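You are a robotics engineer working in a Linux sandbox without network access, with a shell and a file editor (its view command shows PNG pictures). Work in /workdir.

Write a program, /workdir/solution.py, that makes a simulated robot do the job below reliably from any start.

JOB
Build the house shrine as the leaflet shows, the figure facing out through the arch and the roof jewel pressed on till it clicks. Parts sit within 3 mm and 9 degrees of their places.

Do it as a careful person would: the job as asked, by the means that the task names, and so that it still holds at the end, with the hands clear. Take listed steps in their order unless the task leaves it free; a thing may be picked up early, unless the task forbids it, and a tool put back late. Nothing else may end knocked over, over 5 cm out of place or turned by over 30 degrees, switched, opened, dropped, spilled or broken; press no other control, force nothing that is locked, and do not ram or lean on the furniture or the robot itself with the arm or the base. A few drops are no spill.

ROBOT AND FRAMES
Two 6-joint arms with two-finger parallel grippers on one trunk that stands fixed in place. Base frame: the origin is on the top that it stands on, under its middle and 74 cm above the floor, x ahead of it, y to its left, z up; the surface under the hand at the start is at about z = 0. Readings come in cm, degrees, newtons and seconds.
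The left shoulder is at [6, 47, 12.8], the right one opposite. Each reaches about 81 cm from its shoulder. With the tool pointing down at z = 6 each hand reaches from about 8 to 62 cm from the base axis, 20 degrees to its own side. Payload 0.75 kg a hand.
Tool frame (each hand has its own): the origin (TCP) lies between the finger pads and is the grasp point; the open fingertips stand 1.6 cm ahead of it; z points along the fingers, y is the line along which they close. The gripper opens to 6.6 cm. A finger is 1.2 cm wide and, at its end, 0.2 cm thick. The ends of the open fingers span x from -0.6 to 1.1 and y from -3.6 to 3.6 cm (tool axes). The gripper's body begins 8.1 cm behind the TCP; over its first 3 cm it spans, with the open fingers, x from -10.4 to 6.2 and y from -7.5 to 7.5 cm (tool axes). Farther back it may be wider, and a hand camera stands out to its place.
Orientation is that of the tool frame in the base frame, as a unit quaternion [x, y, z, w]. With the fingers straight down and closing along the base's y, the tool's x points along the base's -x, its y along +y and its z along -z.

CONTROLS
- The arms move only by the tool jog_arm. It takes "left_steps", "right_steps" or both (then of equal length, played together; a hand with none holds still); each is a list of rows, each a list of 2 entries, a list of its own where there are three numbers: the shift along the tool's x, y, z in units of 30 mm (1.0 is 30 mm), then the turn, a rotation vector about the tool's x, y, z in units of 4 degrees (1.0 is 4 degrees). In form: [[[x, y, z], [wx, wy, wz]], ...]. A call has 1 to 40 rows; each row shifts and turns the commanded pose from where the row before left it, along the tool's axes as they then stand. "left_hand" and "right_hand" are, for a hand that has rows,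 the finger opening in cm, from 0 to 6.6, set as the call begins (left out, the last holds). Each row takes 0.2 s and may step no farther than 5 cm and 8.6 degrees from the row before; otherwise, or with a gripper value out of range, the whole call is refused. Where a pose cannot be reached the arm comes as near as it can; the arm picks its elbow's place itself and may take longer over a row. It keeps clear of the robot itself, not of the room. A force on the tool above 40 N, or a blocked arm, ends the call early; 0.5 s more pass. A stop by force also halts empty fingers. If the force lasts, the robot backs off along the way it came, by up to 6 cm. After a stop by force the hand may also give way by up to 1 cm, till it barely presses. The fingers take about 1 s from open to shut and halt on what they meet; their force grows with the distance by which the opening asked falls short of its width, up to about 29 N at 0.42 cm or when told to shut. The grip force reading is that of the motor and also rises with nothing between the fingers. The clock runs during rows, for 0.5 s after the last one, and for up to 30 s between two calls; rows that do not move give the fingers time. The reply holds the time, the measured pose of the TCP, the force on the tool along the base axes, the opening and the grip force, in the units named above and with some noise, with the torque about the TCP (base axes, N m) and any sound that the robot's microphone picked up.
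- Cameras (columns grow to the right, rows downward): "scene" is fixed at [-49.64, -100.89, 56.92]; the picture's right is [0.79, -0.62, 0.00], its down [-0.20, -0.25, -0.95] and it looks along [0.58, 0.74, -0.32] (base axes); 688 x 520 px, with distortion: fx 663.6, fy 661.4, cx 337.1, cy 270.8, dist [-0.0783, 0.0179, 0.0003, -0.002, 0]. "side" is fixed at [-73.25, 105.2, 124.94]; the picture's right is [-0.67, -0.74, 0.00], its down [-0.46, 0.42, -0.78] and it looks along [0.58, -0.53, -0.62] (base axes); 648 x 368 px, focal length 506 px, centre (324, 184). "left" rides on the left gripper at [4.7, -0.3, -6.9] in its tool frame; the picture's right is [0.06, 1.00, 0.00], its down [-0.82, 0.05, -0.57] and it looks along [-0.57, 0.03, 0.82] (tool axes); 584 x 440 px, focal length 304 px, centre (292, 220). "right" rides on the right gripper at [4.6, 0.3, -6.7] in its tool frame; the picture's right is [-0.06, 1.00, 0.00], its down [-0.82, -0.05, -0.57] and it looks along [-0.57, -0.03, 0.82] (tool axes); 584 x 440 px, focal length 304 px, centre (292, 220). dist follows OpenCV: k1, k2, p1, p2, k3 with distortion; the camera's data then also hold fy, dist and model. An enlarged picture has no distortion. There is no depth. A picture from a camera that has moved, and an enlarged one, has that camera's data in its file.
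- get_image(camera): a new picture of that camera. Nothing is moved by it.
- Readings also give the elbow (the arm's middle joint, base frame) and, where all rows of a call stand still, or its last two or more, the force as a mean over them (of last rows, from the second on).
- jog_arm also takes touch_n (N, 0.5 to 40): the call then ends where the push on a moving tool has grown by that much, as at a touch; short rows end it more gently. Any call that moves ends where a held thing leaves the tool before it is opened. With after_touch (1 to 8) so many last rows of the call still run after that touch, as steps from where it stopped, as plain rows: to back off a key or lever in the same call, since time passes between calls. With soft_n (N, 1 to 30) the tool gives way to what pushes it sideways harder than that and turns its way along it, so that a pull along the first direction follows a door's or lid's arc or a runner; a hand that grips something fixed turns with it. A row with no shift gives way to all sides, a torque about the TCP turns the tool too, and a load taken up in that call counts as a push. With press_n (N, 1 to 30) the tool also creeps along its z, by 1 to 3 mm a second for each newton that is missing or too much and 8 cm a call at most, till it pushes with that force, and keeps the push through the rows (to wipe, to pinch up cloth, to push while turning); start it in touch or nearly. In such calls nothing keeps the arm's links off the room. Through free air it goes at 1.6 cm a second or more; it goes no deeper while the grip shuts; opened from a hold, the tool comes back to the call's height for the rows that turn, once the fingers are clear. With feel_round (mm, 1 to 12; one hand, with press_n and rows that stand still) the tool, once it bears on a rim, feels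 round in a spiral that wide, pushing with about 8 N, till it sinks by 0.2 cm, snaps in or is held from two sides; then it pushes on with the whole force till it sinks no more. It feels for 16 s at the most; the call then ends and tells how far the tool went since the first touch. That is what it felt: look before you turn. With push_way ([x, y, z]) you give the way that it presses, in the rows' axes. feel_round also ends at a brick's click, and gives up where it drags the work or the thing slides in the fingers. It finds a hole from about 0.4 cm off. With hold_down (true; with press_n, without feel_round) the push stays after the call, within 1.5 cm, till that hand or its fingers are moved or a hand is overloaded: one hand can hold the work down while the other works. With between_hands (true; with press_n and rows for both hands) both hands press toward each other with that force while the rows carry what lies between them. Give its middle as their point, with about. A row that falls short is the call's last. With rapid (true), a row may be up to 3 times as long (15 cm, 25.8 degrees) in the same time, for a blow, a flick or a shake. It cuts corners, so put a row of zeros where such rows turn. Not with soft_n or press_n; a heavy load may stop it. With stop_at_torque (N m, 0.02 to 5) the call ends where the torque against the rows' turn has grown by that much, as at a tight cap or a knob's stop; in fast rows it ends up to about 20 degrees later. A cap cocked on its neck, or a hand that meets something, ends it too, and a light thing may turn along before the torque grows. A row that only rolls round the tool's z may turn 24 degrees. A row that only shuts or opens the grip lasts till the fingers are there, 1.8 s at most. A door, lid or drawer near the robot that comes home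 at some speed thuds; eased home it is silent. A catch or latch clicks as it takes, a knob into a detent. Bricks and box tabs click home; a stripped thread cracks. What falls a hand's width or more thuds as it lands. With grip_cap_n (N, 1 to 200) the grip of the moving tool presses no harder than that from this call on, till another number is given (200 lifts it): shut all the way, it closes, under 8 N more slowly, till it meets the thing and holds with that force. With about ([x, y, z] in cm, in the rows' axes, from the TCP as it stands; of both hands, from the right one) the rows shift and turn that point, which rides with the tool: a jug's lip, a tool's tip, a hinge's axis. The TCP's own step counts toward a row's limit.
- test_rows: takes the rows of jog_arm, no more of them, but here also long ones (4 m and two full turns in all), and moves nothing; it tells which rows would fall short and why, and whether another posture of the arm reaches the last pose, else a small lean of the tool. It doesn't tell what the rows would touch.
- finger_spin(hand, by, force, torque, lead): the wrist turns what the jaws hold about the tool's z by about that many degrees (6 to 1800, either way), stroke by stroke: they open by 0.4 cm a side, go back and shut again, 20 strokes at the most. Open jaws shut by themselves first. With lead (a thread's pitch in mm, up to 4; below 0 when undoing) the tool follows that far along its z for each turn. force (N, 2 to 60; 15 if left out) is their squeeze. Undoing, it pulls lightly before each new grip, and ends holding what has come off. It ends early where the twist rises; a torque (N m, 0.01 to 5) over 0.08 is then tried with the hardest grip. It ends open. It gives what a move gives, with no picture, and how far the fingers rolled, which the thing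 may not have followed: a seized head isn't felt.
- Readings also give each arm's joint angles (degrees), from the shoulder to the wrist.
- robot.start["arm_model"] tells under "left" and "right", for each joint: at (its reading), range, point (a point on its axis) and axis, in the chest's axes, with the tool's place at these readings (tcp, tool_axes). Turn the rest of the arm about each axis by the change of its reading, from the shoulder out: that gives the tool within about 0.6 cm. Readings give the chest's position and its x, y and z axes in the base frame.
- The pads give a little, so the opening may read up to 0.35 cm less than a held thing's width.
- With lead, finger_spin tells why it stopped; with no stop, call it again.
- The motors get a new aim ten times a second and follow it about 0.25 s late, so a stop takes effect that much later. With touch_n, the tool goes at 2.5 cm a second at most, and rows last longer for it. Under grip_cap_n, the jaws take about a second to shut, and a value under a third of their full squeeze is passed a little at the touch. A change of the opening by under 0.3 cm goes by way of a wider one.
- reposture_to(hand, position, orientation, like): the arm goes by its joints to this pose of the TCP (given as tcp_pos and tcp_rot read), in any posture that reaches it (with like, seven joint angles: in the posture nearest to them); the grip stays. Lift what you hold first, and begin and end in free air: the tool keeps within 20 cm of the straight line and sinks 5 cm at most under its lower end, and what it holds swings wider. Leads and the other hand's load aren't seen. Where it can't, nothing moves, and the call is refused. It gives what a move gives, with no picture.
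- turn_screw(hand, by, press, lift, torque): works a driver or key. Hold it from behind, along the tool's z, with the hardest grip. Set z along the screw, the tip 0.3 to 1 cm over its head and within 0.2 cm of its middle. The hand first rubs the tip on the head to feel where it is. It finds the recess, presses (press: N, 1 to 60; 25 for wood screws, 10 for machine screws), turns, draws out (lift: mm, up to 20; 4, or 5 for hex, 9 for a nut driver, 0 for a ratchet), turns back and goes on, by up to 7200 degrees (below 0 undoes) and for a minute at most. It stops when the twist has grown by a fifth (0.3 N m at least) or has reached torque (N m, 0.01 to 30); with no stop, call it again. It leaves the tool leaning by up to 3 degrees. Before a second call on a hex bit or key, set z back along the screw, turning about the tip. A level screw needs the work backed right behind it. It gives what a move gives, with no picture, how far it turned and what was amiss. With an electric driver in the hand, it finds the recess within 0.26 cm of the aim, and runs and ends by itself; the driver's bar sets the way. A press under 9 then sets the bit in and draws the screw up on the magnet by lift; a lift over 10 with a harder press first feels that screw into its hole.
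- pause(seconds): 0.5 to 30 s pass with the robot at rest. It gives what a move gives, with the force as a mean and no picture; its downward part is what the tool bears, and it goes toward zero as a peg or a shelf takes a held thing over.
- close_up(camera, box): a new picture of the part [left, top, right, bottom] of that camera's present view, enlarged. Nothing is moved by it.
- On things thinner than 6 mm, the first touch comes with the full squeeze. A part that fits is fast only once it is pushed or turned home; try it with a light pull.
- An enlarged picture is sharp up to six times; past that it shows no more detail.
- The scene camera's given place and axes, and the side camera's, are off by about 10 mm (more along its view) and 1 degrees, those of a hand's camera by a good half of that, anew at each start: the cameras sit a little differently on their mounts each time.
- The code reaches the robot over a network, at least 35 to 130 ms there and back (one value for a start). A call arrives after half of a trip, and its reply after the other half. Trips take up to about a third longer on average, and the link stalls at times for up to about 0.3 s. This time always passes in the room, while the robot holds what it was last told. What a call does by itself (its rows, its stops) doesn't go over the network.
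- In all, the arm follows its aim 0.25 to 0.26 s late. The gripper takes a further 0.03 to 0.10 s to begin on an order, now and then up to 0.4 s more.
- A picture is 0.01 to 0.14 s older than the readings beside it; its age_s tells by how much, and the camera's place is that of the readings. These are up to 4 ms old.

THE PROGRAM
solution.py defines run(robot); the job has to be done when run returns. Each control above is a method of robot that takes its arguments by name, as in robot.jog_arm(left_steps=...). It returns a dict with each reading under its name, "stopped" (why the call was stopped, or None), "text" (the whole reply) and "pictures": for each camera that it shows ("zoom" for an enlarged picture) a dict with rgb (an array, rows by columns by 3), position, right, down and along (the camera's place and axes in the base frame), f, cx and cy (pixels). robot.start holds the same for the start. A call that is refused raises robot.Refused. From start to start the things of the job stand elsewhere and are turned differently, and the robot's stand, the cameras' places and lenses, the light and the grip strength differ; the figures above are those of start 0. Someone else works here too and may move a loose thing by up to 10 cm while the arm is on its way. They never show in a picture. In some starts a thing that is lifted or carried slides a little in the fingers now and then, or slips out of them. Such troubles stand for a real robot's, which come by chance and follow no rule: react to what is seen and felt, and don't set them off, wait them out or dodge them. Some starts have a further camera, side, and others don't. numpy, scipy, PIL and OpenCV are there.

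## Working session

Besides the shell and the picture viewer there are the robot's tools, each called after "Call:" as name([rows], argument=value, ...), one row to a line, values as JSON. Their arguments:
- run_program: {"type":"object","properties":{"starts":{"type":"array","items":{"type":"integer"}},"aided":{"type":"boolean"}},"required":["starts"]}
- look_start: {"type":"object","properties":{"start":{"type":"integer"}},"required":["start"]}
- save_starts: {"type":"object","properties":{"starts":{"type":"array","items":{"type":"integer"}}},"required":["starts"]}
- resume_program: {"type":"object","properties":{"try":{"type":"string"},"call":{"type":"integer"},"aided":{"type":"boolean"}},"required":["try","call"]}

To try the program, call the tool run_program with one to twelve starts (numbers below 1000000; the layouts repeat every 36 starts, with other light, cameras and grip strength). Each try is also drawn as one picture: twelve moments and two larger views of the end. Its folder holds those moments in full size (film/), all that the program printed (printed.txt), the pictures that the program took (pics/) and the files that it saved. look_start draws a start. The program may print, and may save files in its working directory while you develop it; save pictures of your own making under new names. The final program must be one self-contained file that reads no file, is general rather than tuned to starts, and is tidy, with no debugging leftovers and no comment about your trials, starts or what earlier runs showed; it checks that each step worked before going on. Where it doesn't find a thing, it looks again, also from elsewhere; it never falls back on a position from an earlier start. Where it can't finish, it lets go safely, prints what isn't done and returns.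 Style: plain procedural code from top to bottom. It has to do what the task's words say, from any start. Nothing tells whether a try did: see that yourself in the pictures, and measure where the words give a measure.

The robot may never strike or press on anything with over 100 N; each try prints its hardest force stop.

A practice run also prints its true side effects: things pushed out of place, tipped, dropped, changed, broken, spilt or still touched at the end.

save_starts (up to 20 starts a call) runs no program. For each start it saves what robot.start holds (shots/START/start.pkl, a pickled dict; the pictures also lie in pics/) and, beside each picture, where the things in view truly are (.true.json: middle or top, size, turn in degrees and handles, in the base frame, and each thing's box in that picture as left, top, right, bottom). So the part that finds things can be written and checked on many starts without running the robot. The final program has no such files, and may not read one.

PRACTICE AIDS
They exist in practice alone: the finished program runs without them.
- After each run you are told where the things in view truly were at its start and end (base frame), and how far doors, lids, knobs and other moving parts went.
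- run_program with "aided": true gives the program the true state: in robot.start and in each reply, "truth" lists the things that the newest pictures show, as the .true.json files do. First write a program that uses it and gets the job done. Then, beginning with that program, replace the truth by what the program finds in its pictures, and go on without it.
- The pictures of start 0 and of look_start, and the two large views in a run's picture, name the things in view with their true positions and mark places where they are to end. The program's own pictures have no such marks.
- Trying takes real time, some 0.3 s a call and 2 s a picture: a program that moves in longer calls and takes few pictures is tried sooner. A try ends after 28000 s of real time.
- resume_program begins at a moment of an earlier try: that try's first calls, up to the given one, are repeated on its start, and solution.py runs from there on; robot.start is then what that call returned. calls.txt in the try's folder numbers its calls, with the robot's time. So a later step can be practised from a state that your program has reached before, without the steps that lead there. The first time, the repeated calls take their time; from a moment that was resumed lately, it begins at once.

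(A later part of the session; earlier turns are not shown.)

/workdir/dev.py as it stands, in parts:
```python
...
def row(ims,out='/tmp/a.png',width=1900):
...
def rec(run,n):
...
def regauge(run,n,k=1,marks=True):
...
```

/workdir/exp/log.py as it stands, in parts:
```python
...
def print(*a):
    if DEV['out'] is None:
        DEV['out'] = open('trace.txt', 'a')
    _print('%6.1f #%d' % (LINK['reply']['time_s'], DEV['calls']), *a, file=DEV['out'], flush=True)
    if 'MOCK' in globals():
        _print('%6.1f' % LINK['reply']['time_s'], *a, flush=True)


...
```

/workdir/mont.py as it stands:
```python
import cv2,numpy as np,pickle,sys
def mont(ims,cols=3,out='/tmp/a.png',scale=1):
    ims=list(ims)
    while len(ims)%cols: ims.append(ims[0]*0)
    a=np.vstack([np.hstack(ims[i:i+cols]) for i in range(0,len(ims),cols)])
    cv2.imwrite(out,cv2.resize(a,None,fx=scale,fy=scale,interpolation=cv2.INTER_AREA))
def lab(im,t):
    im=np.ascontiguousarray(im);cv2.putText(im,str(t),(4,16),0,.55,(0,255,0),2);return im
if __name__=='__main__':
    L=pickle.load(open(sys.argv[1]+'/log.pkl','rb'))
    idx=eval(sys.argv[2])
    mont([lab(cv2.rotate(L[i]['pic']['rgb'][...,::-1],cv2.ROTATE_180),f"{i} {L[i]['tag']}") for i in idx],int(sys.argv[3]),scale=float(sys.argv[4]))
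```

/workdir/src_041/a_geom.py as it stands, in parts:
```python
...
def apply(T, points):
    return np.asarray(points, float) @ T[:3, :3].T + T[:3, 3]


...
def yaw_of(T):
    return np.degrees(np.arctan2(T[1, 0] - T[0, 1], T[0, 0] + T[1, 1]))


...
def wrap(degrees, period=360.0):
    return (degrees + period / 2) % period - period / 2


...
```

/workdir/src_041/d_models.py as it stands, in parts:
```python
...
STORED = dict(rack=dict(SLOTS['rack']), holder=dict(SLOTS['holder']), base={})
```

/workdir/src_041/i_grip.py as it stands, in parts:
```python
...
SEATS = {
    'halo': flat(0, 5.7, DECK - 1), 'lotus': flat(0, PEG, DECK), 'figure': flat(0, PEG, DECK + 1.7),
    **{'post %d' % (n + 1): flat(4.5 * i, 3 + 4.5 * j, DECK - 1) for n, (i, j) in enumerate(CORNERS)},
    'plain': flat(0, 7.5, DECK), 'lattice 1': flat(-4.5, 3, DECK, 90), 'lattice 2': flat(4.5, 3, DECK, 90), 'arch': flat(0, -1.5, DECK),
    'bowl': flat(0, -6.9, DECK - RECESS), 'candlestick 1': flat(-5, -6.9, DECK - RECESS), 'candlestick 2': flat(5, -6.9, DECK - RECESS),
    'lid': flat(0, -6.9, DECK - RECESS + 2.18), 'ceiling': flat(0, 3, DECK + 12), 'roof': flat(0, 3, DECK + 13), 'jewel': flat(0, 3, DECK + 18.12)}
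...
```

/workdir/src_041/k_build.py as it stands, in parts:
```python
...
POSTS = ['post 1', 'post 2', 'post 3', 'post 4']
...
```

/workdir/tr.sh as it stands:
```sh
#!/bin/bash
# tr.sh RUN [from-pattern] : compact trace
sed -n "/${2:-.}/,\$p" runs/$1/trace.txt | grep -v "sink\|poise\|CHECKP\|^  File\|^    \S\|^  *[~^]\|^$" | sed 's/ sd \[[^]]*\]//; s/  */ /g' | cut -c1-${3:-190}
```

```bash
cd /workdir; ./tr.sh 041_start7027 "===== halo" 200 | head -20; echo; ./tr.sh 041_start7022 "===== arch" 200 | head -20; echo;  ./tr.sh 041_start7049 "===== ceiling" 150 | head -90; grep -A3 "===== post 4" runs/041_start7049/trace.txt | head -0; ./tr.sh 041_start7049 "===== post 4" 200 | head -8
```

```text
 316.4 #171 ===== halo
 325.5 #176 sight 15 halo right True share 0.78 suits 0.63 [-0. -0.11 0.03 -0.35 -0.05 0.1 ]
 333.8 #181 grasped halo right gap 0.34 32.8 tilt 1
 335.8 #184 !! stopped in row 33 (right hand): the held thing left the tool; the commanded pose is now th ['heard: thud']
 343.3 #184 the right arm was stopped: stopped in row 33 (right hand): the held thing left the tool; the commanded pose is now the measured one
 369.2 #201 examined halo [19.55 4.57 1.21] 6.1 2 share 0.19 suits 0.06
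 378.2 #207 examined halo [20.01 5.52 -0.37] -142.7 2 share 0.21 suits 0.11
 405.3 #222 examined halo [19.43 4.73 0.76] 74.0 2 share 0.92 suits 0.67
 415.1 #228 examined base [22.8 -4.89 -0.07] -73.4 2 share 0.97 suits 0.70
 415.1 #228 no grip on the halo is within reach
 425.5 #234 examined base [22.78 -4.91 0.01] -73.4 2 share 0.97 suits 0.69
 425.5 #234 no grip on the halo is within reach
 433.7 #240 examined base [22.77 -4.88 -0.02] -73.4 2 share 0.92 suits 0.65
 433.7 #240 no grip on the halo is within reach
 433.7 #240 Traceback (most recent call last):
<run_path>.Trouble: the halo is not in its seat
 433.7 #240 Stopped: the halo is not in its seat
 445.9 #244 Not done: halo, lotus, figure, post 1, post 2, post 3, post 4, plain, lattice 1, lattice 2, arch, bowl, candlestick 1, candlestick 2, lid, ceiling, roof, jewel

1128.8 #681 ===== arch
1142.4 #688 sight 78 arch right True share 0.78 suits 0.74 [-0.06 -0.25 0. 0.16 0. 0.11]
1151.1 #693 grasped arch right gap 0.4 29.7 tilt 24
1153.1 #696 !! stopped in row 20 (right hand): the held thing left the tool; the commanded pose is now th ['heard: thud']
1158.1 #696 the right arm was stopped: stopped in row 20 (right hand): the held thing left the tool; the commanded pose is now the measured one
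1186.7 #713 examined arch [ 31.46 -24.21 -0.67] -6.9 2 share 0.20 suits 0.21
1195.6 #719 examined arch [ 34.96 -23.97 1.2 ] 89.5 2 share 0.12 suits 0.29
1227.0 #734 examined arch [ 43.47 -29.85 3.62] 77.3 2 share 0.13 suits 0.16
1235.2 #740 examined arch [ 39.49 -24.67 4.53] 9.0 2 share 0.13 suits 0.13
1266.4 #755 examined arch [ 31.16 -25.79 -0.35] 0.7 2 share 0.21 suits 0.11
1276.5 #761 examined arch [ 31.35 -21.42 10.72] 152.3 2 share 0.09 suits 0.15
1318.3 #782 examined arch [ 34.06 -21.51 1.85] 126.6 2 share 0.05 suits 0.06
1326.5 #788 examined arch [ 37.27 -35.49 4. ] 83.7 2 share 0.10 suits 0.05
1360.0 #803 examined arch [ 47.85 -31.2 -0.16] -88.0 2 share 0.77 suits 0.66
1368.4 #809 examined base [22.6 1.23 -0.03] -73.6 2 share 0.92 suits 0.44
1368.4 #809 no grip on the arch is within reach
1378.2 #815 examined base [22.73 1.23 0. ] -73.3 2 share 0.89 suits 0.52
1378.2 #815 no grip on the arch is within reach
1388.5 #821 examined base [22.73 1.24 -0.07] -73.3 2 share 0.90 suits 0.41
1388.5 #821 no grip on the arch is within reach

1562.7 #935 ===== ceiling
1576.3 #942 sight 109 ceiling left True share 0.96 suits 0.79 [-0.02 0.03 -0.17 -0.01 0.15 -0. ]
1586.2 #948 grasped ceiling left gap 2.88 33.0 tilt 1
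1601.1 #956 gauge 110 ceiling +- OK 0.88 [0.99 0.72] moved [-0.13 -0.09 -0.47 -0.04 0.63 0.17] off [-0.02 -0.14 3.48 -0.1 0.09 0.37]
1616.5 #966 gauge 111 ceiling ++- OK 0.95 [0.94 0.99 0.94] moved [ 0.03 -0.03 -0.02 0.17 -0.18 -0.05] off [-0.07 -0. 1.71 0.59 -0.38 -0.39]
1628.0 #973 gauge 112 ceiling +- OK 0.90 [0.9 0.9] moved [ 0.18 -0. 0.06 -0.98 -4.62 0.03] off [-0.03 -0.03 0.56 -0.97 -4.12 -0.09]
1631.0 #974 press 6 [-0.02 0.02 0. ] [-0.4, -0.4, 13.8] False
1631.0 #974 >> insert False
1632.8 #977 gauge 113 ceiling +- OK 0.95 [0.96 0.95] moved [-0. -0.08 0. -0.46 -0.24 -0.14] off [ 0.01 0.03 2.75 -1.21 -4.78 0.05]
1639.6 #982 gauge 114 ceiling +- OK 0.92 [0.9 0.94] moved [-0. -0. 0. -0.02 0.04 0.04] off [-0.04 -0.05 1.93 0.01 0.08 0.22]
1652.1 #990 gauge 115 ceiling +- OK 0.91 [0.88 0.94] moved [ 0.12 0.01 0.02 -0.76 -4.39 -0.16] off [ 0.1 -0.21 0.57 -1.23 -4.05 -0.75]
1655.0 #991 press 6 [0.03 0.08 0.01] [-1.3, -0.5, 10.8] False
1655.0 #991 >> insert False
1663.6 #996 gauge 116 ceiling +- OK 0.97 [0.98 0.97] moved [-0.11 -0.02 0.07 -0.26 -0.09 -0.04] off [ 0.07 -0.24 2.64 -1.19 -4.71 -0.43]
1680.7 #1006 gauge 117 ceiling ++- OK 0.94 [0.94 0.93 0.95] moved [ 0.09 -0.01 -0.05 0.01 -0.1 0.04] off [-0.02 0.07 1.82 0.33 -0.19 0.63]
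1694.2 #1014 gauge 118 ceiling +- OK 0.94 [0.95 0.93] moved [ 0.17 -0.02 0.04 -0.46 -5.11 -0.22] off [ 0.02 -0.13 0.6 -1.01 -4.67 -0.19]
1697.0 #1015 press 6 [ 0.2 0.04 -0.03] [-1.4, -2.1, 14.5] False
1697.0 #1015 >> insert False
1698.8 #1018 gauge 119 ceiling +- OK 0.96 [0.96 0.96] moved [ 0.02 -0.05 0.01 0.45 0.11 0.12] off [ 0.18 -0.25 3.02 -0.68 -5.23 -0.74]
1707.8 #1025 gauge 120 ceiling +- OK 0.91 [0.93 0.9 ] moved [-0.02 0.03 -0.04 0.03 0.07 0.01] off [0.07 0.03 1.98 0.06 0.11 0.06]
1717.0 #1031 gauge 121 ceiling +- OK 0.94 [0.95 0.93] moved [ 0.18 0.03 0.07 -0.32 -5.32 -0.17] off [-0.08 -0.02 0.58 -1.19 -4.67 0.05]
1720.1 #1032 press 6 [ 0.1 0.05 -0.04] [0.3, -1.4, 13.4] False
1720.1 #1032 >> insert True
1725.1 #1037 gauge 122 ceiling ++ OK 0.85 [0.7 0.99] moved [ 0. -0.01 0.35 -2.04 -2.73 0.09] off [-0.07 -0.04 0.35 -2.02 -2.74 -0.52]
1733.2 #1042 gauge 123 ceiling +++ OK 0.95 [0.94 0.97 0.94] moved [ 0.01 0.1 0.52 -2.91 -2.79 0.09] off [-0.08 0.06 0.51 -2.9 -2.8 -0.22]
1741.8 #1047 gauge 124 ceiling +++ OK 0.95 [0.96 0.95 0.94] moved [-0.01 0.08 0.55 -2.8 -2.76 0.13] off [-0.08 0.05 0.54 -2.79 -2.77 -0.31]
1741.8 #1047 >> confirm False
1751.3 #1053 examined base [20.03 -1.13 0.01] 30.1 2 share 0.88 suits 0.50
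1761.7 #1060 sight 126 ceiling left True share 0.95 suits 0.77 [-0.14 0.13 -0.12 -0.21 0.07 0.18]
1771.3 #1066 grasped ceiling left gap 2.9 33.5 tilt 4
1778.5 #1073 gauge 127 ceiling +- OK 0.94 [0.99 0.88] moved [-0.02 -0.01 0.09 -0.28 0.04 0.13] off [-0.18 -0.04 3.84 -0.61 -0.08 -0.09]
1791.9 #1081 gauge 128 ceiling ++- OK 0.96 [0.97 0.98 0.9 ] moved [ 0.02 -0.02 -0.09 -0.02 0.05 -0.02] off [ 0. 0.04 1.8 -0.07 -0.2 0. ]
1804.9 #1089 gauge 129 ceiling +- OK 0.95 [0.99 0.89] moved [ 0.11 -0.02 0.06 -0.7 -4.28 -0.22] off [ 0.04 -0.13 0.57 -1.62 -4.11 -0.35]
1807.9 #1090 press 6 [-0.06 -0.02 -0.01] [-0.4, 0.0, 11.8] False
1807.9 #1090 >> insert False
1809.7 #1093 gauge 130 ceiling +- OK 0.95 [0.98 0.91] moved [ 0.05 -0.1 -0.01 -0.06 0.13 -0.09] off [ 0.05 -0.12 2.92 -1.27 -4.21 -0.76]
1816.5 #1098 gauge 131 ceiling +- OK 0.94 [0.96 0.93] moved [-0. 0. -0.01 0.1 0.04 -0.02] off [ 0.01 -0.07 2.02 0.01 -0.19 -0.31]
1827.1 #1105 gauge 132 ceiling +- OK 0.95 [0.97 0.92] moved [ 0.11 0.03 0.03 -0.01 -5.62 -0.28] off [ 0.05 -0.25 0.62 -0.49 -5.43 -0.2 ]
1830.2 #1106 press 6 [-0.01 0.02 -0.01] [-0.8, 0.8, 10.5] False
1830.2 #1106 >> insert False
1839.0 #1111 gauge 133 ceiling +- OK 0.95 [0.96 0.95] moved [-0.09 0.05 0.03 0.29 -0.12 -0.03] off [-0.13 -0.24 2.83 -0.05 -5.47 -0.58]
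1856.7 #1121 gauge 134 ceiling ++- OK 0.95 [0.97 0.96 0.92] moved [ 0.08 0.05 -0.1 0.25 0.1 -0. ] off [ 0.06 0.19 1.63 0.44 0.11 -0.08]
1870.2 #1129 gauge 135 ceiling +- OK 0.95 [0.98 0.91] moved [ 0.14 -0.04 -0.01 -0.08 -4.86 0.1 ] off [-0.02 -0.08 0.56 -1.36 -4.48 -0.11]
1873.4 #1130 press 6 [ 0.04 0.04 -0.01] [-0.2, -3.9, 15.2] False
1873.4 #1130 >> insert False
1875.4 #1133 gauge 136 ceiling +- OK 0.95 [0.98 0.92] moved [ 0.05 -0.08 0.03 0.14 0.64 0.17] off [ 0.08 -0.08 2.78 -1.23 -4.48 -0.7 ]
1882.2 #1138 gauge 137 ceiling +- OK 0.93 [0.95 0.9 ] moved [-0. -0.03 -0. 0.03 0.02 0.03] off [ 0.05 -0.03 2. -0.04 -0. 0.1 ]
1891.5 #1144 gauge 138 ceiling +- OK 0.94 [0.94 0.93] moved [ 0.13 -0.04 -0.01 -0.28 -4.98 0.03] off [ 0.03 -0.1 0.61 -1.58 -4.35 0.05]
1894.5 #1145 press 6 [ 0.04 0.12 -0.03] [-0.6, 0.1, 13.0] False
1894.5 #1145 >> insert True
1899.3 #1150 gauge 139 ceiling ++ OK 0.61 [0.34 0.94] moved [ 0.01 -0.03 0.25 -2.94 -2.39 -0.07] off [-0.03 -0.05 0.25 -2.93 -2.4 -0.22]
1899.3 #1150 >> confirm True
1899.3 #1150 ===== roof
1912.6 #1157 sight 140 roof left True share 0.90 suits 0.61 [-0.12 0.02 -0.15 -0.15 0.17 -0.18]
1920.9 #1162 grasped roof left gap 3.33 33.0 tilt 12
1934.0 #1169 gauge 141 roof +- OK 0.75 [0.63 0.85] moved [ 0.03 -0.15 -0.13 -0.49 -0.32 -0.15] off [ 0.02 -0.02 3.92 -0.39 -1.43 -0.86]
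1949.4 #1180 gauge 142 roof ++- OK 0.74 [0.67 0.74 0.81] moved [-0.05 0.03 0.03 0.28 -0.04 -0.03] off [-0.09 0.12 2.4 0.53 0.07 -2.76]
1959.1 #1186 gauge 143 roof +- OK 0.78 [0.72 0.84] moved [-0.08 0.09 0.02 0.05 -0.08 0.05] off [-0.02 -0.12 0.7 -0.43 -0.06 0.15]
1961.9 #1187 press 6 [-0.02 0.06 -0.02] [-1.0, 1.6, 12.7] False
1961.9 #1187 >> insert False
1963.7 #1190 gauge 144 roof +- OK 0.78 [0.72 0.84] moved [ 0.03 0.04 0. 0.03 0.06 -0.13] off [ 0.07 -0.01 2.82 0.18 -0.55 1.22]
1974.0 #1198 gauge 145 roof +- OK 0.79 [0.73 0.85] moved [-0. -0.02 -0.01 -0.03 0. 0.03] off [-0.12 -0.06 2.47 -0.35 0.28 0.08]
1981.4 #1203 gauge 146 roof +- OK 0.78 [0.71 0.84] moved [-0.01 0.08 0.03 0.11 0.07 -0.04] off [-0.03 -0.12 0.71 -0.27 -0.05 0.06]
1984.1 #1204 press 6 [ 0.02 0.1 -0.02] [-0.2, 2.3, 9.3] False
1984.1 #1204 >> insert False
1991.3 #1209 gauge 147 roof +- OK 0.78 [0.7 0.83] moved [-0.09 -0.11 -0.05 0.1 -0.11 0.21] off [-0.06 -0.23 3.22 0.01 -0.71 -0.13]
2005.3 #1219 gauge 148 roof ++- OK 0.78 [0.7 0.77 0.84] moved [ 0. -0. 0. 0.1 0.01 0.01] off [ 0.07 -0.11 2.2 -0.4 0.22 0.9 ]
2016.5 #1226 gauge 149 roof +- OK 0.78 [0.73 0.84] moved [-0.03 0.06 0.02 0.12 0.07 0.01] off [-0. -0.15 0.68 -0.5 0.21 0.24]
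2019.4 #1227 press 6 [-0.02 0.05 -0.03] [-0.7, 1.9, 13.7] False
2019.4 #1227 >> insert False
2021.2 #1230 gauge 150 roof +- OK 0.79 [0.75 0.84] moved [ 0. -0.01 -0. -0.13 -0.01 -0.17] off [ 0.03 -0.08 3.06 -0.37 -0.05 -0.15]
2027.8 #1235 gauge 151 roof +- OK 0.79 [0.73 0.84] moved [ 0. 0.01 -0.02 -0.04 0.04 -0.04] off [-0.04 -0.04 2.34 -0.07 0.1 0.03]
2038.4 #1242 gauge 152 roof +- OK 0.78 [0.71 0.85] moved [ 0. 0.01 0.04 -0.08 0.01 0.03] off [ 0.01 -0.19 0.68 -0.35 0.02 0.09]
2041.1 #1243 press 6 [ 0. -0.01 -0.01] [0.1, -2.0, 15.4] False
2041.1 #1243 >> insert False
2047.7 #1248 gauge 153 roof +- OK 0.76 [0.65 0.84] moved [ 0.14 -0.05 -0.03 0.26 0.04 0.08] off [ 0.13 -0.34 3.41 -0.24 -0.15 0.29]
2062.8 #1259 gauge 154 roof ++- OK 0.73 [0.62 0.72 0.82] moved [-0.01 0.01 -0.04 -0.01 -0.13 0.09] off [ 0.01 0.1 2.19 0.13 -0.06 0.72]
2072.5 #1265 gauge 155 roof +- OK 0.79 [0.73 0.84] moved [-0.02 0.08 0.07 0.37 0.04 0.01] off [ 0.01 -0.25 0.63 -0.5 0.1 0.01]
2075.5 #1266 press 6 [ 0.04 0.06 -0.01] [0.6, -2.5, 14.7] False
2075.5 #1266 >> insert True
2080.4 #1271 gauge 156 roof +- OK 0.64 [0.64] moved [ 0.1 0.04 0.19 0.08 -0.33 0.17] off [ 0.1 0.04 0.19 0.08 -0.33 0.17]
2080.4 #1271 >> confirm True
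2080.4 #1271 ===== jewel
2094.0 #1278 sight 157 jewel left True share 1.00 suits 0.91 [-0. 0.07 -0.04 0. 0. -0. ]
2102.3 #1283 grasped jewel left gap 2.14 33.2 tilt 19
2114.4 #1290 gauge 158 jewel ++ OK 0.74 [0.55 0.98] moved [-0.06 0.29 -0.48 0.91 0.16 -0.03] off [-0.33 0.38 3.54 0.69 0.48 -0. ]
2129.9 #1301 gauge 159 jewel +++ OK 0.83 [0.74 0.8 0.95] moved [-0.01 -0. 0.08 0.15 0.07 -0.02] off [ 0.14 0.01 1.74 -0.35 0.19 0. ]
2137.3 #1305 !! ['heard: snap']
2138.9 #1305 >> insert True
2143.7 #1310 gauge 160 jewel ++ OK 0.94 [0.89 1. ] moved [-0.01 0.02 -0. -0.12 -0.09 0. ] off [ 0. 0.01 -0. -0.12 -0.09 -0. ]
 786.7 #447 ===== post 4
 797.2 #454 sight 46 post 4 left True share 0.79 suits 0.67 [ 0.05 -0.01 0. 0.08 -0.05 0.28]
 807.1 #460 grasped post 4 left gap 1.73 33.4 tilt 13
 809.1 #463 !! stopped in row 11 (left hand): the held thing left the tool; the commanded pose is now the []
 811.9 #463 the left arm was stopped: stopped in row 11 (left hand): the held thing left the tool; the commanded pose is now the measured one
 841.9 #480 examined post 4 [32.42 -0.49 0.74] 6.4 2 share 0.56 suits 0.34
 854.6 #486 examined base [19.85 -1.13 -0.06] 30.5 2 share 0.93 suits 0.65
 872.7 #493 sight 49 post 4 left True share 0.70 suits 0.52 [-0.06 0.8 -0.03 -0.03 0.01 -0.05]
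```

```bash
cd /workdir && cat > t.py <<'E'
from dev import *
run='041_start7049'
for f in sorted(glob.glob(f'runs/{run}/rec/*gauge*')):
    n=int(os.path.basename(f)[:3])
    if n<50 or n>113 and n not in (119,124,127,138,139,140,141,156): continue
    R=rec(run,n);B=STORED['base']
    if R['held'] and 'ceil' not in f and n%3: continue
    print(n,R['name'],int(R['held']),*[str((apply(B[p],(0,0,14))-apply(SEATS[p],(0,0,14))).round(2))+' %d'%wrap(yaw_of(B[p]),90) for p in POSTS if p in B])
ims=[]
for n in (111,124):
    R,T,im=regauge(run,n)
    ims+= [cv2.resize(i,None,fx=470/i.shape[0],fy=470/i.shape[0],interpolation=cv2.INTER_AREA) for i in im]
row(ims)
E
python t.py
```

```text
51 post 4 1 [ 0.    0.03 -0.02] 0 [ 0.07  0.04 -0.03] 0 [ 0.06  0.02 -0.03] 0
53 post 4 0 [ 0.    0.03 -0.02] 0 [ 0.07  0.04 -0.03] 0 [ 0.06  0.02 -0.03] 0
57 plain 1 [ 0.02 -0.02 -0.01] 0 [0.06 0.02 0.  ] 0 [ 0.06  0.02 -0.03] 0 [-0.07 -0.12  0.01] 0
60 plain 1 [-0.   -0.17  0.01] -1 [ 0.17 -0.15  0.02] 0 [ 0.06  0.02 -0.03] 0 [-0.07 -0.12  0.01] 0
62 plain 0 [ 0.03  0.01 -0.  ] 0 [0.15 0.09 0.03] 0 [ 0.06  0.02 -0.03] 0 [-0.07 -0.12  0.01] 0
66 lattice 1 1 [ 0.04 -0.02  0.01] 0 [0.03 0.01 0.  ] 0 [0.05 0.03 0.  ] 0 [-0.07 -0.12  0.01] 0
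69 lattice 1 1 [ 0.06 -0.01 -0.  ] 0 [0.03 0.01 0.  ] 0 [ 0.04  0.03 -0.  ] 0 [-0.07 -0.12  0.01] 0
72 lattice 1 0 [ 0.11  0.06 -0.01] 0 [0.03 0.01 0.  ] 0 [0.09 0.01 0.  ] 0 [-0.07 -0.12  0.01] 0
75 lattice 2 1 [ 0.04  0.04 -0.  ] 1 [ 0.04  0.01 -0.01] 0 [ 0.05 -0.    0.01] 0 [-0.04 -0.    0.  ] 0
78 lattice 2 1 [ 0.04  0.04 -0.  ] 1 [ 0.02  0.   -0.  ] -3 [ 0.05 -0.    0.01] 0 [-0.07 -0.09 -0.  ] 1
80 lattice 2 0 [ 0.04  0.04 -0.  ] 1 [0.18 0.04 0.02] -1 [ 0.05 -0.    0.01] 0 [ 0.06 -0.07 -0.01] -1
84 arch 1 [ 0.04  0.04 -0.  ] 1 [0.08 0.02 0.01] 0 [ 0.04 -0.03 -0.01] 0 [-0.06 -0.09 -0.  ] 0
87 arch 1 [ 0.04  0.04 -0.  ] 1 [0.08 0.02 0.01] 0 [-0.04 -0.08  0.01] 0 [-0.07 -0.18 -0.01] 0
88 arch 0 [ 0.04  0.04 -0.  ] 1 [0.08 0.02 0.01] 0 [0.04 0.03 0.01] 0 [ 0.1  -0.03 -0.01] 0
90 bowl 1 [ 0.04  0.04 -0.  ] 1 [0.08 0.02 0.01] 0 [ 0.02 -0.05  0.  ] 0 [ 0.1  -0.17 -0.02] 0
93 bowl 0 [ 0.04  0.04 -0.  ] 1 [0.08 0.02 0.01] 0 [ 0.02 -0.05  0.  ] 0 [ 0.1  -0.17 -0.02] 0
96 candlestick 1 1 [ 0.04  0.04 -0.  ] 1 [0.08 0.02 0.01] 0 [ 0.02 -0.05  0.  ] 0 [ 0.1  -0.17 -0.02] 0
98 candlestick 1 0 [ 0.04  0.04 -0.  ] 1 [0.08 0.02 0.01] 0 [ 0.02 -0.05  0.  ] 0 [ 0.1  -0.17 -0.02] 0
102 candlestick 2 1 [ 0.04  0.04 -0.  ] 1 [0.08 0.02 0.01] 0 [ 0.02 -0.05  0.  ] 0 [ 0.1  -0.17 -0.02] 0
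103 candlestick 2 0 [ 0.04  0.04 -0.  ] 1 [0.08 0.02 0.01] 0 [ 0.02 -0.05  0.  ] 0 [ 0.1  -0.17 -0.02] 0
105 lid 1 [ 0.04  0.04 -0.  ] 1 [0.08 0.02 0.01] 0 [ 0.02 -0.05  0.  ] 0 [ 0.1  -0.17 -0.02] 0
108 lid 0 [ 0.04  0.04 -0.  ] 1 [0.08 0.02 0.01] 0 [ 0.02 -0.05  0.  ] 0 [ 0.1  -0.17 -0.02] 0
110 ceiling 1 [ 0.04  0.04 -0.  ] 1 [0.08 0.02 0.01] 0 [ 0.02 -0.05  0.  ] 0 [ 0.1  -0.17 -0.02] 0
111 ceiling 1 [ 0.04  0.06 -0.  ] 2 [ 0. -0. -0.] 0 [ 0.03 -0.02 -0.  ] 0 [-0.02 -0.19 -0.  ] 0
112 ceiling 1 [0.05 0.06 0.  ] 1 [ 0. -0. -0.] 0 [ 0.05 -0.03  0.02] -1 [ 0.03 -0.08 -0.02] 0
113 ceiling 1 [-0.04 -0.01  0.  ] 1 [ 0. -0. -0.] 0 [-0.04  0.04  0.  ] -1 [ 0.05 -0.17 -0.02] 0
119 ceiling 1 [ 0.02  0.01 -0.  ] 0 [ 0. -0. -0.] 0 [-0.06  0.03  0.  ] 0 [-0.03 -0.2  -0.02] 5
124 ceiling 0 [0.04 0.06 0.01] -1 [ 0. -0. -0.] 0 [-0.01  0.03  0.02] 0 [ 0.04 -0.14 -0.01] 2
127 ceiling 1 [0.01 0.03 0.01] -1 [0.   0.02 0.  ] 0 [0.   0.   0.02] 0 [ 0.04 -0.16 -0.01] 1
138 ceiling 1 [-0.03 -0.01 -0.  ] 0 [ 0.    0.01 -0.  ] 1 [-0.02 -0.01 -0.01] 0 [ 0.   -0.03 -0.02] 1
139 ceiling 0 [-0.06 -0.04 -0.  ] 0 [-0.02  0.02  0.  ] 1 [-0.14  0.01  0.01] 0 [-0.08 -0.17 -0.03] 0
141 roof 1 [ 0.02 -0.    0.  ] 0 [-0.07 -0.01  0.  ] 1 [-0.07  0.02  0.  ] 0 [-0.   -0.11 -0.03] 0
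156 roof 0 [ 0.02 -0.    0.  ] 0 [-0.07 -0.01  0.  ] 1 [-0.07  0.02  0.  ] 0 [-0.   -0.11 -0.03] 0
```

View /tmp/a.png

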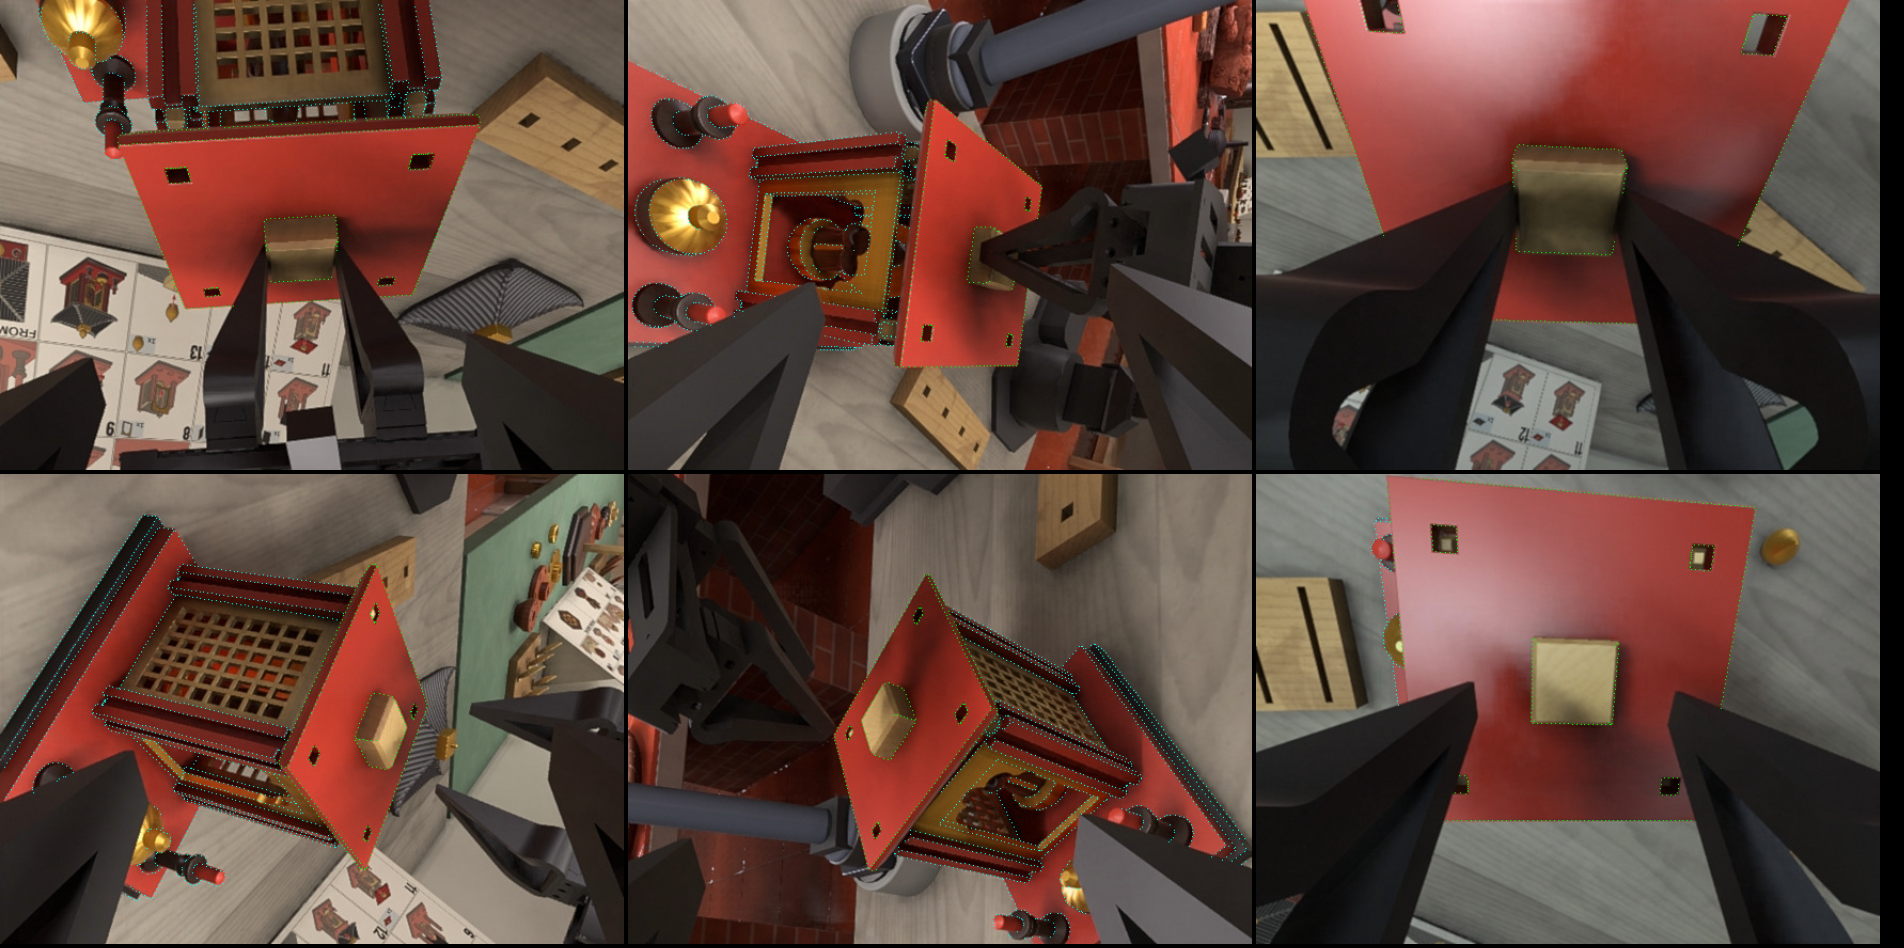

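```bash
cd /workdir && ./tr.sh 041_start7049 "===== post 4" 160 | head -16 | tail -12; ls runs/041_start7049/rec | sed -n '47,52p'; cat > t.py <<'E'
from dev import *
run='041_start7049'
ims=[]
for n in (47,49,50):
    R,T,im=regauge(run,n)
    ims+= [cv2.resize(i,None,fx=350/i.shape[0],fy=350/i.shape[0],interpolation=cv2.INTER_AREA) for i in im]
row(ims)
E
python t.py
```

```text
 811.9 #463 the left arm was stopped: stopped in row 11 (left hand): the held thing left the tool; the commanded pose is now the measured one
 841.9 #480 examined post 4 [32.42 -0.49 0.74] 6.4 2 share 0.56 suits 0.34
 854.6 #486 examined base [19.85 -1.13 -0.06] 30.5 2 share 0.93 suits 0.65
 872.7 #493 sight 49 post 4 left True share 0.70 suits 0.52 [-0.06 0.8 -0.03 -0.03 0.01 -0.05]
 882.0 #499 grasped post 4 left gap 1.71 33.2 tilt 26
 896.0 #506 gauge 50 post 4 ++ OK 0.69 [0.75 0.62] moved [-0.03 -0.03 0.25 0.74 0.53 0.32] off [ 0.67 -1.03 4.25 0.5 0.15 0.29]
 907.4 #514 gauge 51 post 4 +++ OK 0.86 [0.89 0.88 0.8 ] moved [ 0.09 0.02 0.12 0.01 -0.47 0.11] off [ 0.06 0.17 1.84 1.52 0.15 -0.07]
 924.9 #525 gauge 52 post 4 ++ OK 0.75 [0.8 0.7] moved [ 0.11 0.06 0.03 0.06 -0.61 -0.04] off [-0.05 -0.1 -0.04 -1.02 -0.68 0.09]
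 924.9 #525 >> insert True
 930.9 #530 gauge 53 post 4 ++ OK 0.74 [0.89 0.61] moved [-0.09 -0.04 0.01 0.31 0.08 -0.16] off [-0.09 -0.04 0.01 0.31 0.08 -0.16]
 930.9 #530 >> confirm True
 930.9 #530 ===== plain
047_examine_post4.pkl
048_examine_base.pkl
049_sight_post4.pkl
050_gauge_post4.pkl
051_gauge_post4.pkl
052_gauge_post4.pkl
```

View /tmp/a.png

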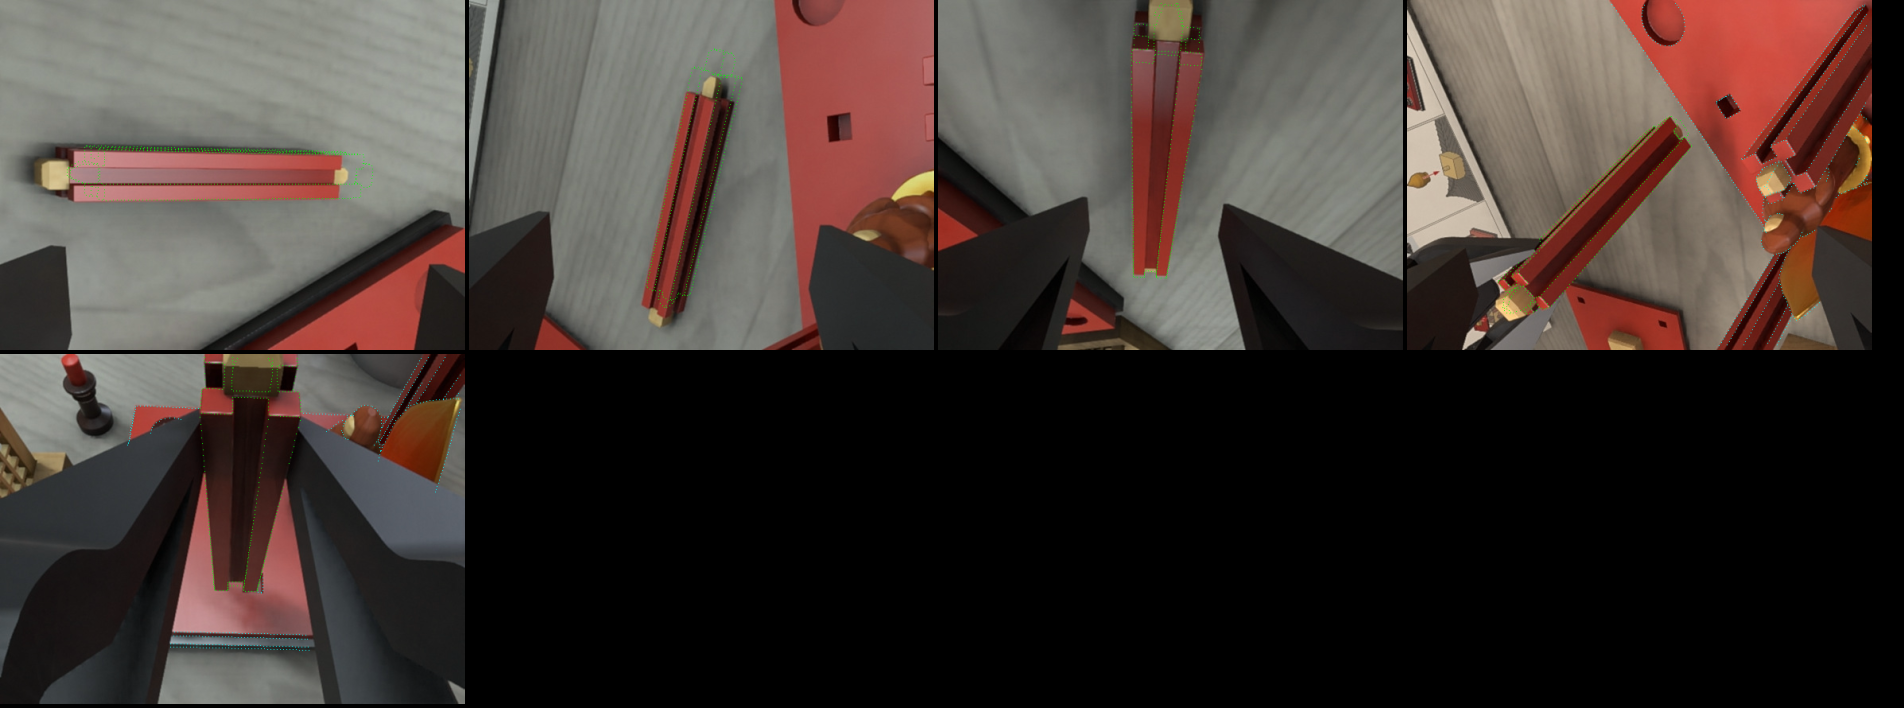

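```bash
cd /workdir
cat exp/drop.py; sed -n '1,70p' exp/log.py | cut -c1-170; ls runs | grep "^03[5-7]" | tr '\n' ' '; ls runs/0[34]*/rec/*examine_post* | wc -l
```

```text
# ---- practice only: let parts fall to rehearse the recovery
START = int(re.findall(r'start(\d+)', os.getcwd())[-1])
PLANS = [
    {'post 1': (2.0, 0), 'post 2': (3, 10), 'plain': (0.0, 0), 'candlestick 1': (1, 35)},
    {'lotus': (2, 10), 'figure': (1, 30), 'post 1': (3, 6), 'post 2': (1, 0)},
    {'post 1': (1.2, 3), 'post 2': (4, 0), 'candlestick 1': (2, 30), 'candlestick 2': (2, 15)},
]
PLAN = dict(PLANS[START % 3])
DEV.update(limit=1350, only=list(PLAN))


@wrapped('fetch')
def _(inner, name):
    h = inner(name)
    if name in PLAN:
        shift, tilt = PLAN.pop(name)
        a = DICE.uniform(0, 6.28)
        goal = nudge(ARM[h]['tool'], np.r_[shift * np.cos(a), shift * np.sin(a), -1.0 * (tilt > 20), 0, 0, 0]) @ pose(R=rot('y', -tilt))
        if slack(h, inverse(h, goal)) > 0 and shift + tilt:
            follow(h, [straight(h, ARM[h]['tool'], goal)], 1, 0.5)
        set_gap(h, ARM[h]['gap'] + 1.0, 8)
        set_gap(h, 0, 5)
        print('DROPPED', name, held_pose(h)[:3, 3])
        DEV['score'] += 'D'
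        raise Trouble('dropped for practice')
    return h


@wrapped('seat_part')
def _(inner, name):
    if name not in DEV['only'] or any(s not in STORED['base'] for s in SUPPORTS.get(name, [])):
        return
    try:
        inner(name)
    except Trouble as t:
        if 'time limit' in str(t):
            raise
        DEV['score'] += 'F'
        LOST.clear()
        for h in SIDE:
            if ARM[h]['held']:
                let_go(h)


@wrapped('tumbled')
def _(inner, views, name, place, reach):
    found = inner(views, name, place, reach)
    n = record('tumbled', name=name, views=[slim(v) for v in views], place=place, reach=reach, found=found, state=pickle.dumps(state()))
    print('  tumbled', n, name, reach, len(views), [(np.round(T[:3, 3], 1).tolist(), round(lean_of(T))) for T in found[:3]])
    return found


@wrapped('settle')
def _(inner, name, T):
    inner(name, T)
    print('  settled', name, T[:3, 3], round(lean_of(T)), owner_of(name))


@wrapped('find_near')
def _(inner, name, place, fallen):
    if name in DEV.setdefault('gone', []):
        raise Trouble('gone')
    try:
        inner(name, place, fallen)
    except Trouble:
        DEV['gone'].append(name)
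        raise


# ---- development logging (not part of the final program)
import os, resource, pickle, time, traceback, zlib
np.set_printoptions(precision=2, suppress=True, linewidth=200)
DEV = dict(calls=0, n=0, out=None)
DEG = np.array([1, 1, 1, 57.296, 57.296, 57.296])
_print = print


def print(*a):
    if DEV['out'] is None:
        DEV['out'] = open('trace.txt', 'a')
    _print('%6.1f #%d' % (LINK['reply']['time_s'], DEV['calls']), *a, file=DEV['out'], flush=True)
    if 'MOCK' in globals():
        _print('%6.1f' % LINK['reply']['time_s'], *a, flush=True)


class Counted:
    def __init__(s, robot):
        s.r, s.start, s.Refused = robot, robot.start, robot.Refused

    def __getattr__(s, k):
        def f(**a):
            r = getattr(s.r, k)(**a)
            DEV['calls'] += 1
            extra = [l for l in r['text'].split('\n') if not l.startswith(('left_', 'right_', 'chest', 'time_s'))]
            if k == 'jog_arm' and (r['stopped'] or any('sound' in l or 'hear' in l or 'click' in l or 'thud' in l for l in extra)):
                print('   !!', (r['stopped'] or '')[:90], [l for l in extra if 'heard' in l])
                DEV['score'] += '!' if r['stopped'] else '~'
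            if k == 'jog_arm' and 'out of reach' in r['text']:
                print('   ?? short', [l[:200] for l in extra if 'out of reach' in l], [np.round(ARM[h]['q']) for h in SIDE])
                DEV['score'] += '?'
            return r
        return f


def slim(v):
    return {k: (cv2.imencode('.jpg', x, [1, 93, cv2.IMWRITE_JPEG_SAMPLING_FACTOR, cv2.IMWRITE_JPEG_SAMPLING_FACTOR_444])[1] if k == 'img' else x)
            for k, x in v.items() if k not in ('layers', 'hand')}


def state():
    return dict(ARM=ARM, SHOULDER=SHOULDER, THINGS=THINGS, STORED=STORED, ROOM=ROOM, SEEN=SEEN, LOST=LOST, calls=DEV['calls'])


def checkpoint(tag):
    pickle.dump(state(), open('state_%s.pkl' % tag.replace(' ', ''), 'wb'))
    if 'MOCK' in globals():
        pickle.dump(MOCK.__dict__, open('mock_%s.pkl' % tag.replace(' ', ''), 'wb'))
    print('CHECKPOINT', tag, 'cpu %.0f' % time.process_time())


def load_state(path):
    S = pickle.load(open(path, 'rb'))
    for h in SIDE:
        ARM[h].update(S['ARM'][h])
        SHOULDER[h][:] = S['SHOULDER'][h]
    for k in ('THINGS', 'STORED', 'ROOM', 'SEEN', 'LOST'):
        globals()[k].clear()
        globals()[k].update(S[k])
    DEV['calls'] = S['calls']


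def record(kind, **data):
    DEV['n'] += 1
    os.makedirs('rec', exist_ok=True)
    pickle.dump(dict(data, kind=kind), open('rec/%03d_%s_%s.pkl' % (DEV['n'], kind, data.get('name', '').replace(' ', '')), 'wb'))
    return DEV['n']

035_start3025 035_start3027 035_start3028 035_start3030 035_start3032 035_start3036 035_start3041 035_start3053 036_start0 037_start4041 037_start4048 037_start4050 037_start4053 037_start4054 037_start4056 037_start4057 037_start4060 62
```

```bash
cd /workdir && sed -n '70,260p' exp/log.py | cut -c1-200
```

```text
def wrapped(name):
    def put_in(f):
        inner = globals()[name]
        globals()[name] = lambda *a, **k: f(inner, *a, **k)
    return put_in


def miss_of(h, goal):
    point, tool = ARM[h]['stance']['point'], ARM[h]['tool']
    R = THINGS['base'][:3, :3] if 'base' in THINGS else np.eye(3)
    return np.r_[(apply(tool, point) - apply(goal, point)) @ R, np.degrees(between(goal, tool)[3:]) @ R]


@wrapped('gauge')
def _(inner, name, views, guess, doubt, held, least, yaws=(0,)):
    before, vs, seen = pickle.dumps(state()), [dict(slim(v), hands=[T for _, T in v['hand']]) for v in views], {}
    old = globals()['fit']

    def spy(views, bodies, *a):
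        C = old(views, bodies, *a)
        seen.update(part=bodies[0], C=C, views=views, bodies=bodies)
        return C
    globals()['fit'] = spy
    T = inner(name, views, guess, doubt, held, least, yaws)
    globals()['fit'] = old
    n = record('gauge', name=name, views=vs, guess=guess, doubt=doubt, yaws=yaws, held=held, least=least, state=before, T=T)
    part, marks = seen['part'], ''.join('+' if v.get('anchored') else '-' for v in views)
    if len(seen['bodies']) > 1:
        B, seat = inv(THINGS['base']), seat_of(name)
        off = between(B @ seat, B @ nearest_turn(name, part['T'], seat)) * DEG
        tops = [apply(B @ THINGS[s], (0, 0, 13))[:2] - SEATS[s][:2, 3] for s in PANELS.get(name, [])]
        print('  gauge', n, name, marks, 'OK' if T is not None else 'LOW', '%.2f' % part['share'], np.round(part['counts'][:, 0] / np.maximum(part['counts'][:, 1], 1), 2),
              'moved', between(B @ guess, B @ part['T']) * DEG, 'off', off, 'sd', np.sqrt(np.diag(seen['C'])[:3]) * 10, *tops)
    else:
        print('  gauge', n, name, 'FAILED', marks)
    return T


@wrapped('examine')
def _(inner, name, T):
    before = pickle.dumps(state())
    old = globals()['recognise']

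    def spy(views, *a):
        b = old(views, *a)
        print('  examined', name, np.round(b['T'][:3, 3], 2), round(yaw_of(b['T']), 1), len(views), 'share %.2f suits %.2f' % (b['share'], b['suits']))
        return b
    globals()['recognise'] = spy
    try:
        views, found = inner(name, T)
    finally:
        globals()['recognise'] = old
    record('examine', name=name, views=[slim(v) for v in views], guess=T, T=found, state=before)
    return views, found


@wrapped('peaks')
def _(inner, cells, name, *a):
    score, T = inner(cells, name, *a)
    if a:
        print(name, 'peak %.2f' % score, T[:2, 3])
    return score, T


@wrapped('sight')
def _(inner, h, name):
    owner = owner_of(name)
    T, before, seen = THINGS[owner], pickle.dumps(state()), {}
    old = globals()['locate']

    def spy(views, *a):
        seen.update(view=slim(views[0]), found=old(views, *a))
        return seen['found']
    globals()['locate'] = spy
    there = inner(h, name)
    globals()['locate'] = old
    n = record('sight', name=name, h=h, views=[seen['view']], state=before, T=seen['found']['T'])
    print('  sight', n, name, h, there, 'share %.2f suits %.2f' % (seen['found']['share'], seen['found']['suits']), between(T, seen['found']['T']) * DEG)
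    return there


@wrapped('poise')
def _(inner, h, goal, point, height):
    calls = DEV['calls']
    inner(h, goal, point, height)
    print('  poise', DEV['calls'] - calls, miss_of(h, goal), 'q', np.round(ARM[h]['q']))


@wrapped('sink')
def _(inner, h, goal, heights, *a, **k):
    height = inner(h, goal, heights, *a, **k)
    m = miss_of(h, goal)
    print('    sink %.2f: %.2f' % (heights[-1], height), m[[0, 1, 3, 4, 5]], 'fz', LINK['reply'][h + '_ft_force'][2])
    return height


@wrapped('press')
def _(inner, h, force):
    before = apply(ARM[h]['tool'], ARM[h]['stance']['point'])
    inner(h, force)
    print('    press', force, apply(ARM[h]['tool'], ARM[h]['stance']['point']) - before, LINK['reply'][h + '_ft_force'], LINK['clicked'])


for _name in ('insert', 'feed_panel', 'confirm'):
    @wrapped(_name)
    def _(inner, *a, _name=_name):
        result = inner(*a)
        print('  >>', _name, result)
        DEV['score'] += dict(insert='.x', feed_panel=('', 'f'), confirm=('', 'C'))[_name][not result]
        return result


@wrapped('grasp')
def _(inner, name, target, rise):
    h = inner(name, target, rise)
    print('  grasped', name, h, 'gap', ARM[h]['gap'], LINK['reply'][h + '_gripper_force'], 'tilt %.0f' % (180 - lean_of(ARM[h]['tool'])))
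    return h


@wrapped('right_post')
def _(inner, post):
    print('  righting', post, apply(STORED['base'][post], (0, 0, 13))[:2] - SEATS[post][:2, 3])
    DEV['score'] += 'R'
    inner(post)


@wrapped('building_site')
def _(inner):
    site, blockers = inner()
    print('site', THINGS['base'][:2, 3], round(yaw_of(THINGS['base'])), '->', site[:2, 3], round(yaw_of(site)), blockers)
    return site, blockers


@wrapped('seat_part')
def _(inner, name):
    if DEV.get('parts') and kind_of(name) not in DEV['parts'] or name in STORED['base']:
        return
    if LINK['reply']['time_s'] > DEV['limit']:
        raise Trouble('time limit')
    print('=====', name)
    DEV['score'] += ' ' + name[:2]
    try:
        inner(name)
    except Exception:
        print(traceback.format_exc())
        raise
    checkpoint(name)
    if name == DEV.get('last'):
        raise Trouble('last part')


@wrapped('prepare_site')
def _(inner):
    if not STORED['base']:
        checkpoint('survey')
        inner()
        checkpoint('site')


@wrapped('connect')
def _(inner, robot):
    if DEV.get('resume'):
        LINK['robot'], LINK['reply'] = robot, robot.start
    else:
        inner(robot)


@wrapped('learn_arms')
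def _(inner):
    if not DEV.get('resume'):
        return inner()
    load_state(DEV['resume'])
    take_in(LINK['robot'].start)
    return []


@wrapped('run')
def _(inner, robot):
    DEV.update(score='', limit=DEV.get('limit', 3000))
    tag = os.environ.get('FROM')
    if tag:
        MOCK.__dict__.update(pickle.load(open('mock_%s.pkl' % tag.replace(' ', ''), 'rb')))
        MOCK.cpu = 0
        MOCK.start.update(MOCK.reply())
        DEV.update(resume='state_%s.pkl' % tag.replace(' ', ''), last=os.environ.get('TO'))
    inner(Counted(robot))
    _print('built', len(STORED['base']), LINK['clicked'], DEV['score'], 'cpu %.0f' % time.process_time(), 'MB', resource.getrusage(0).ru_maxrss // 1024)
```

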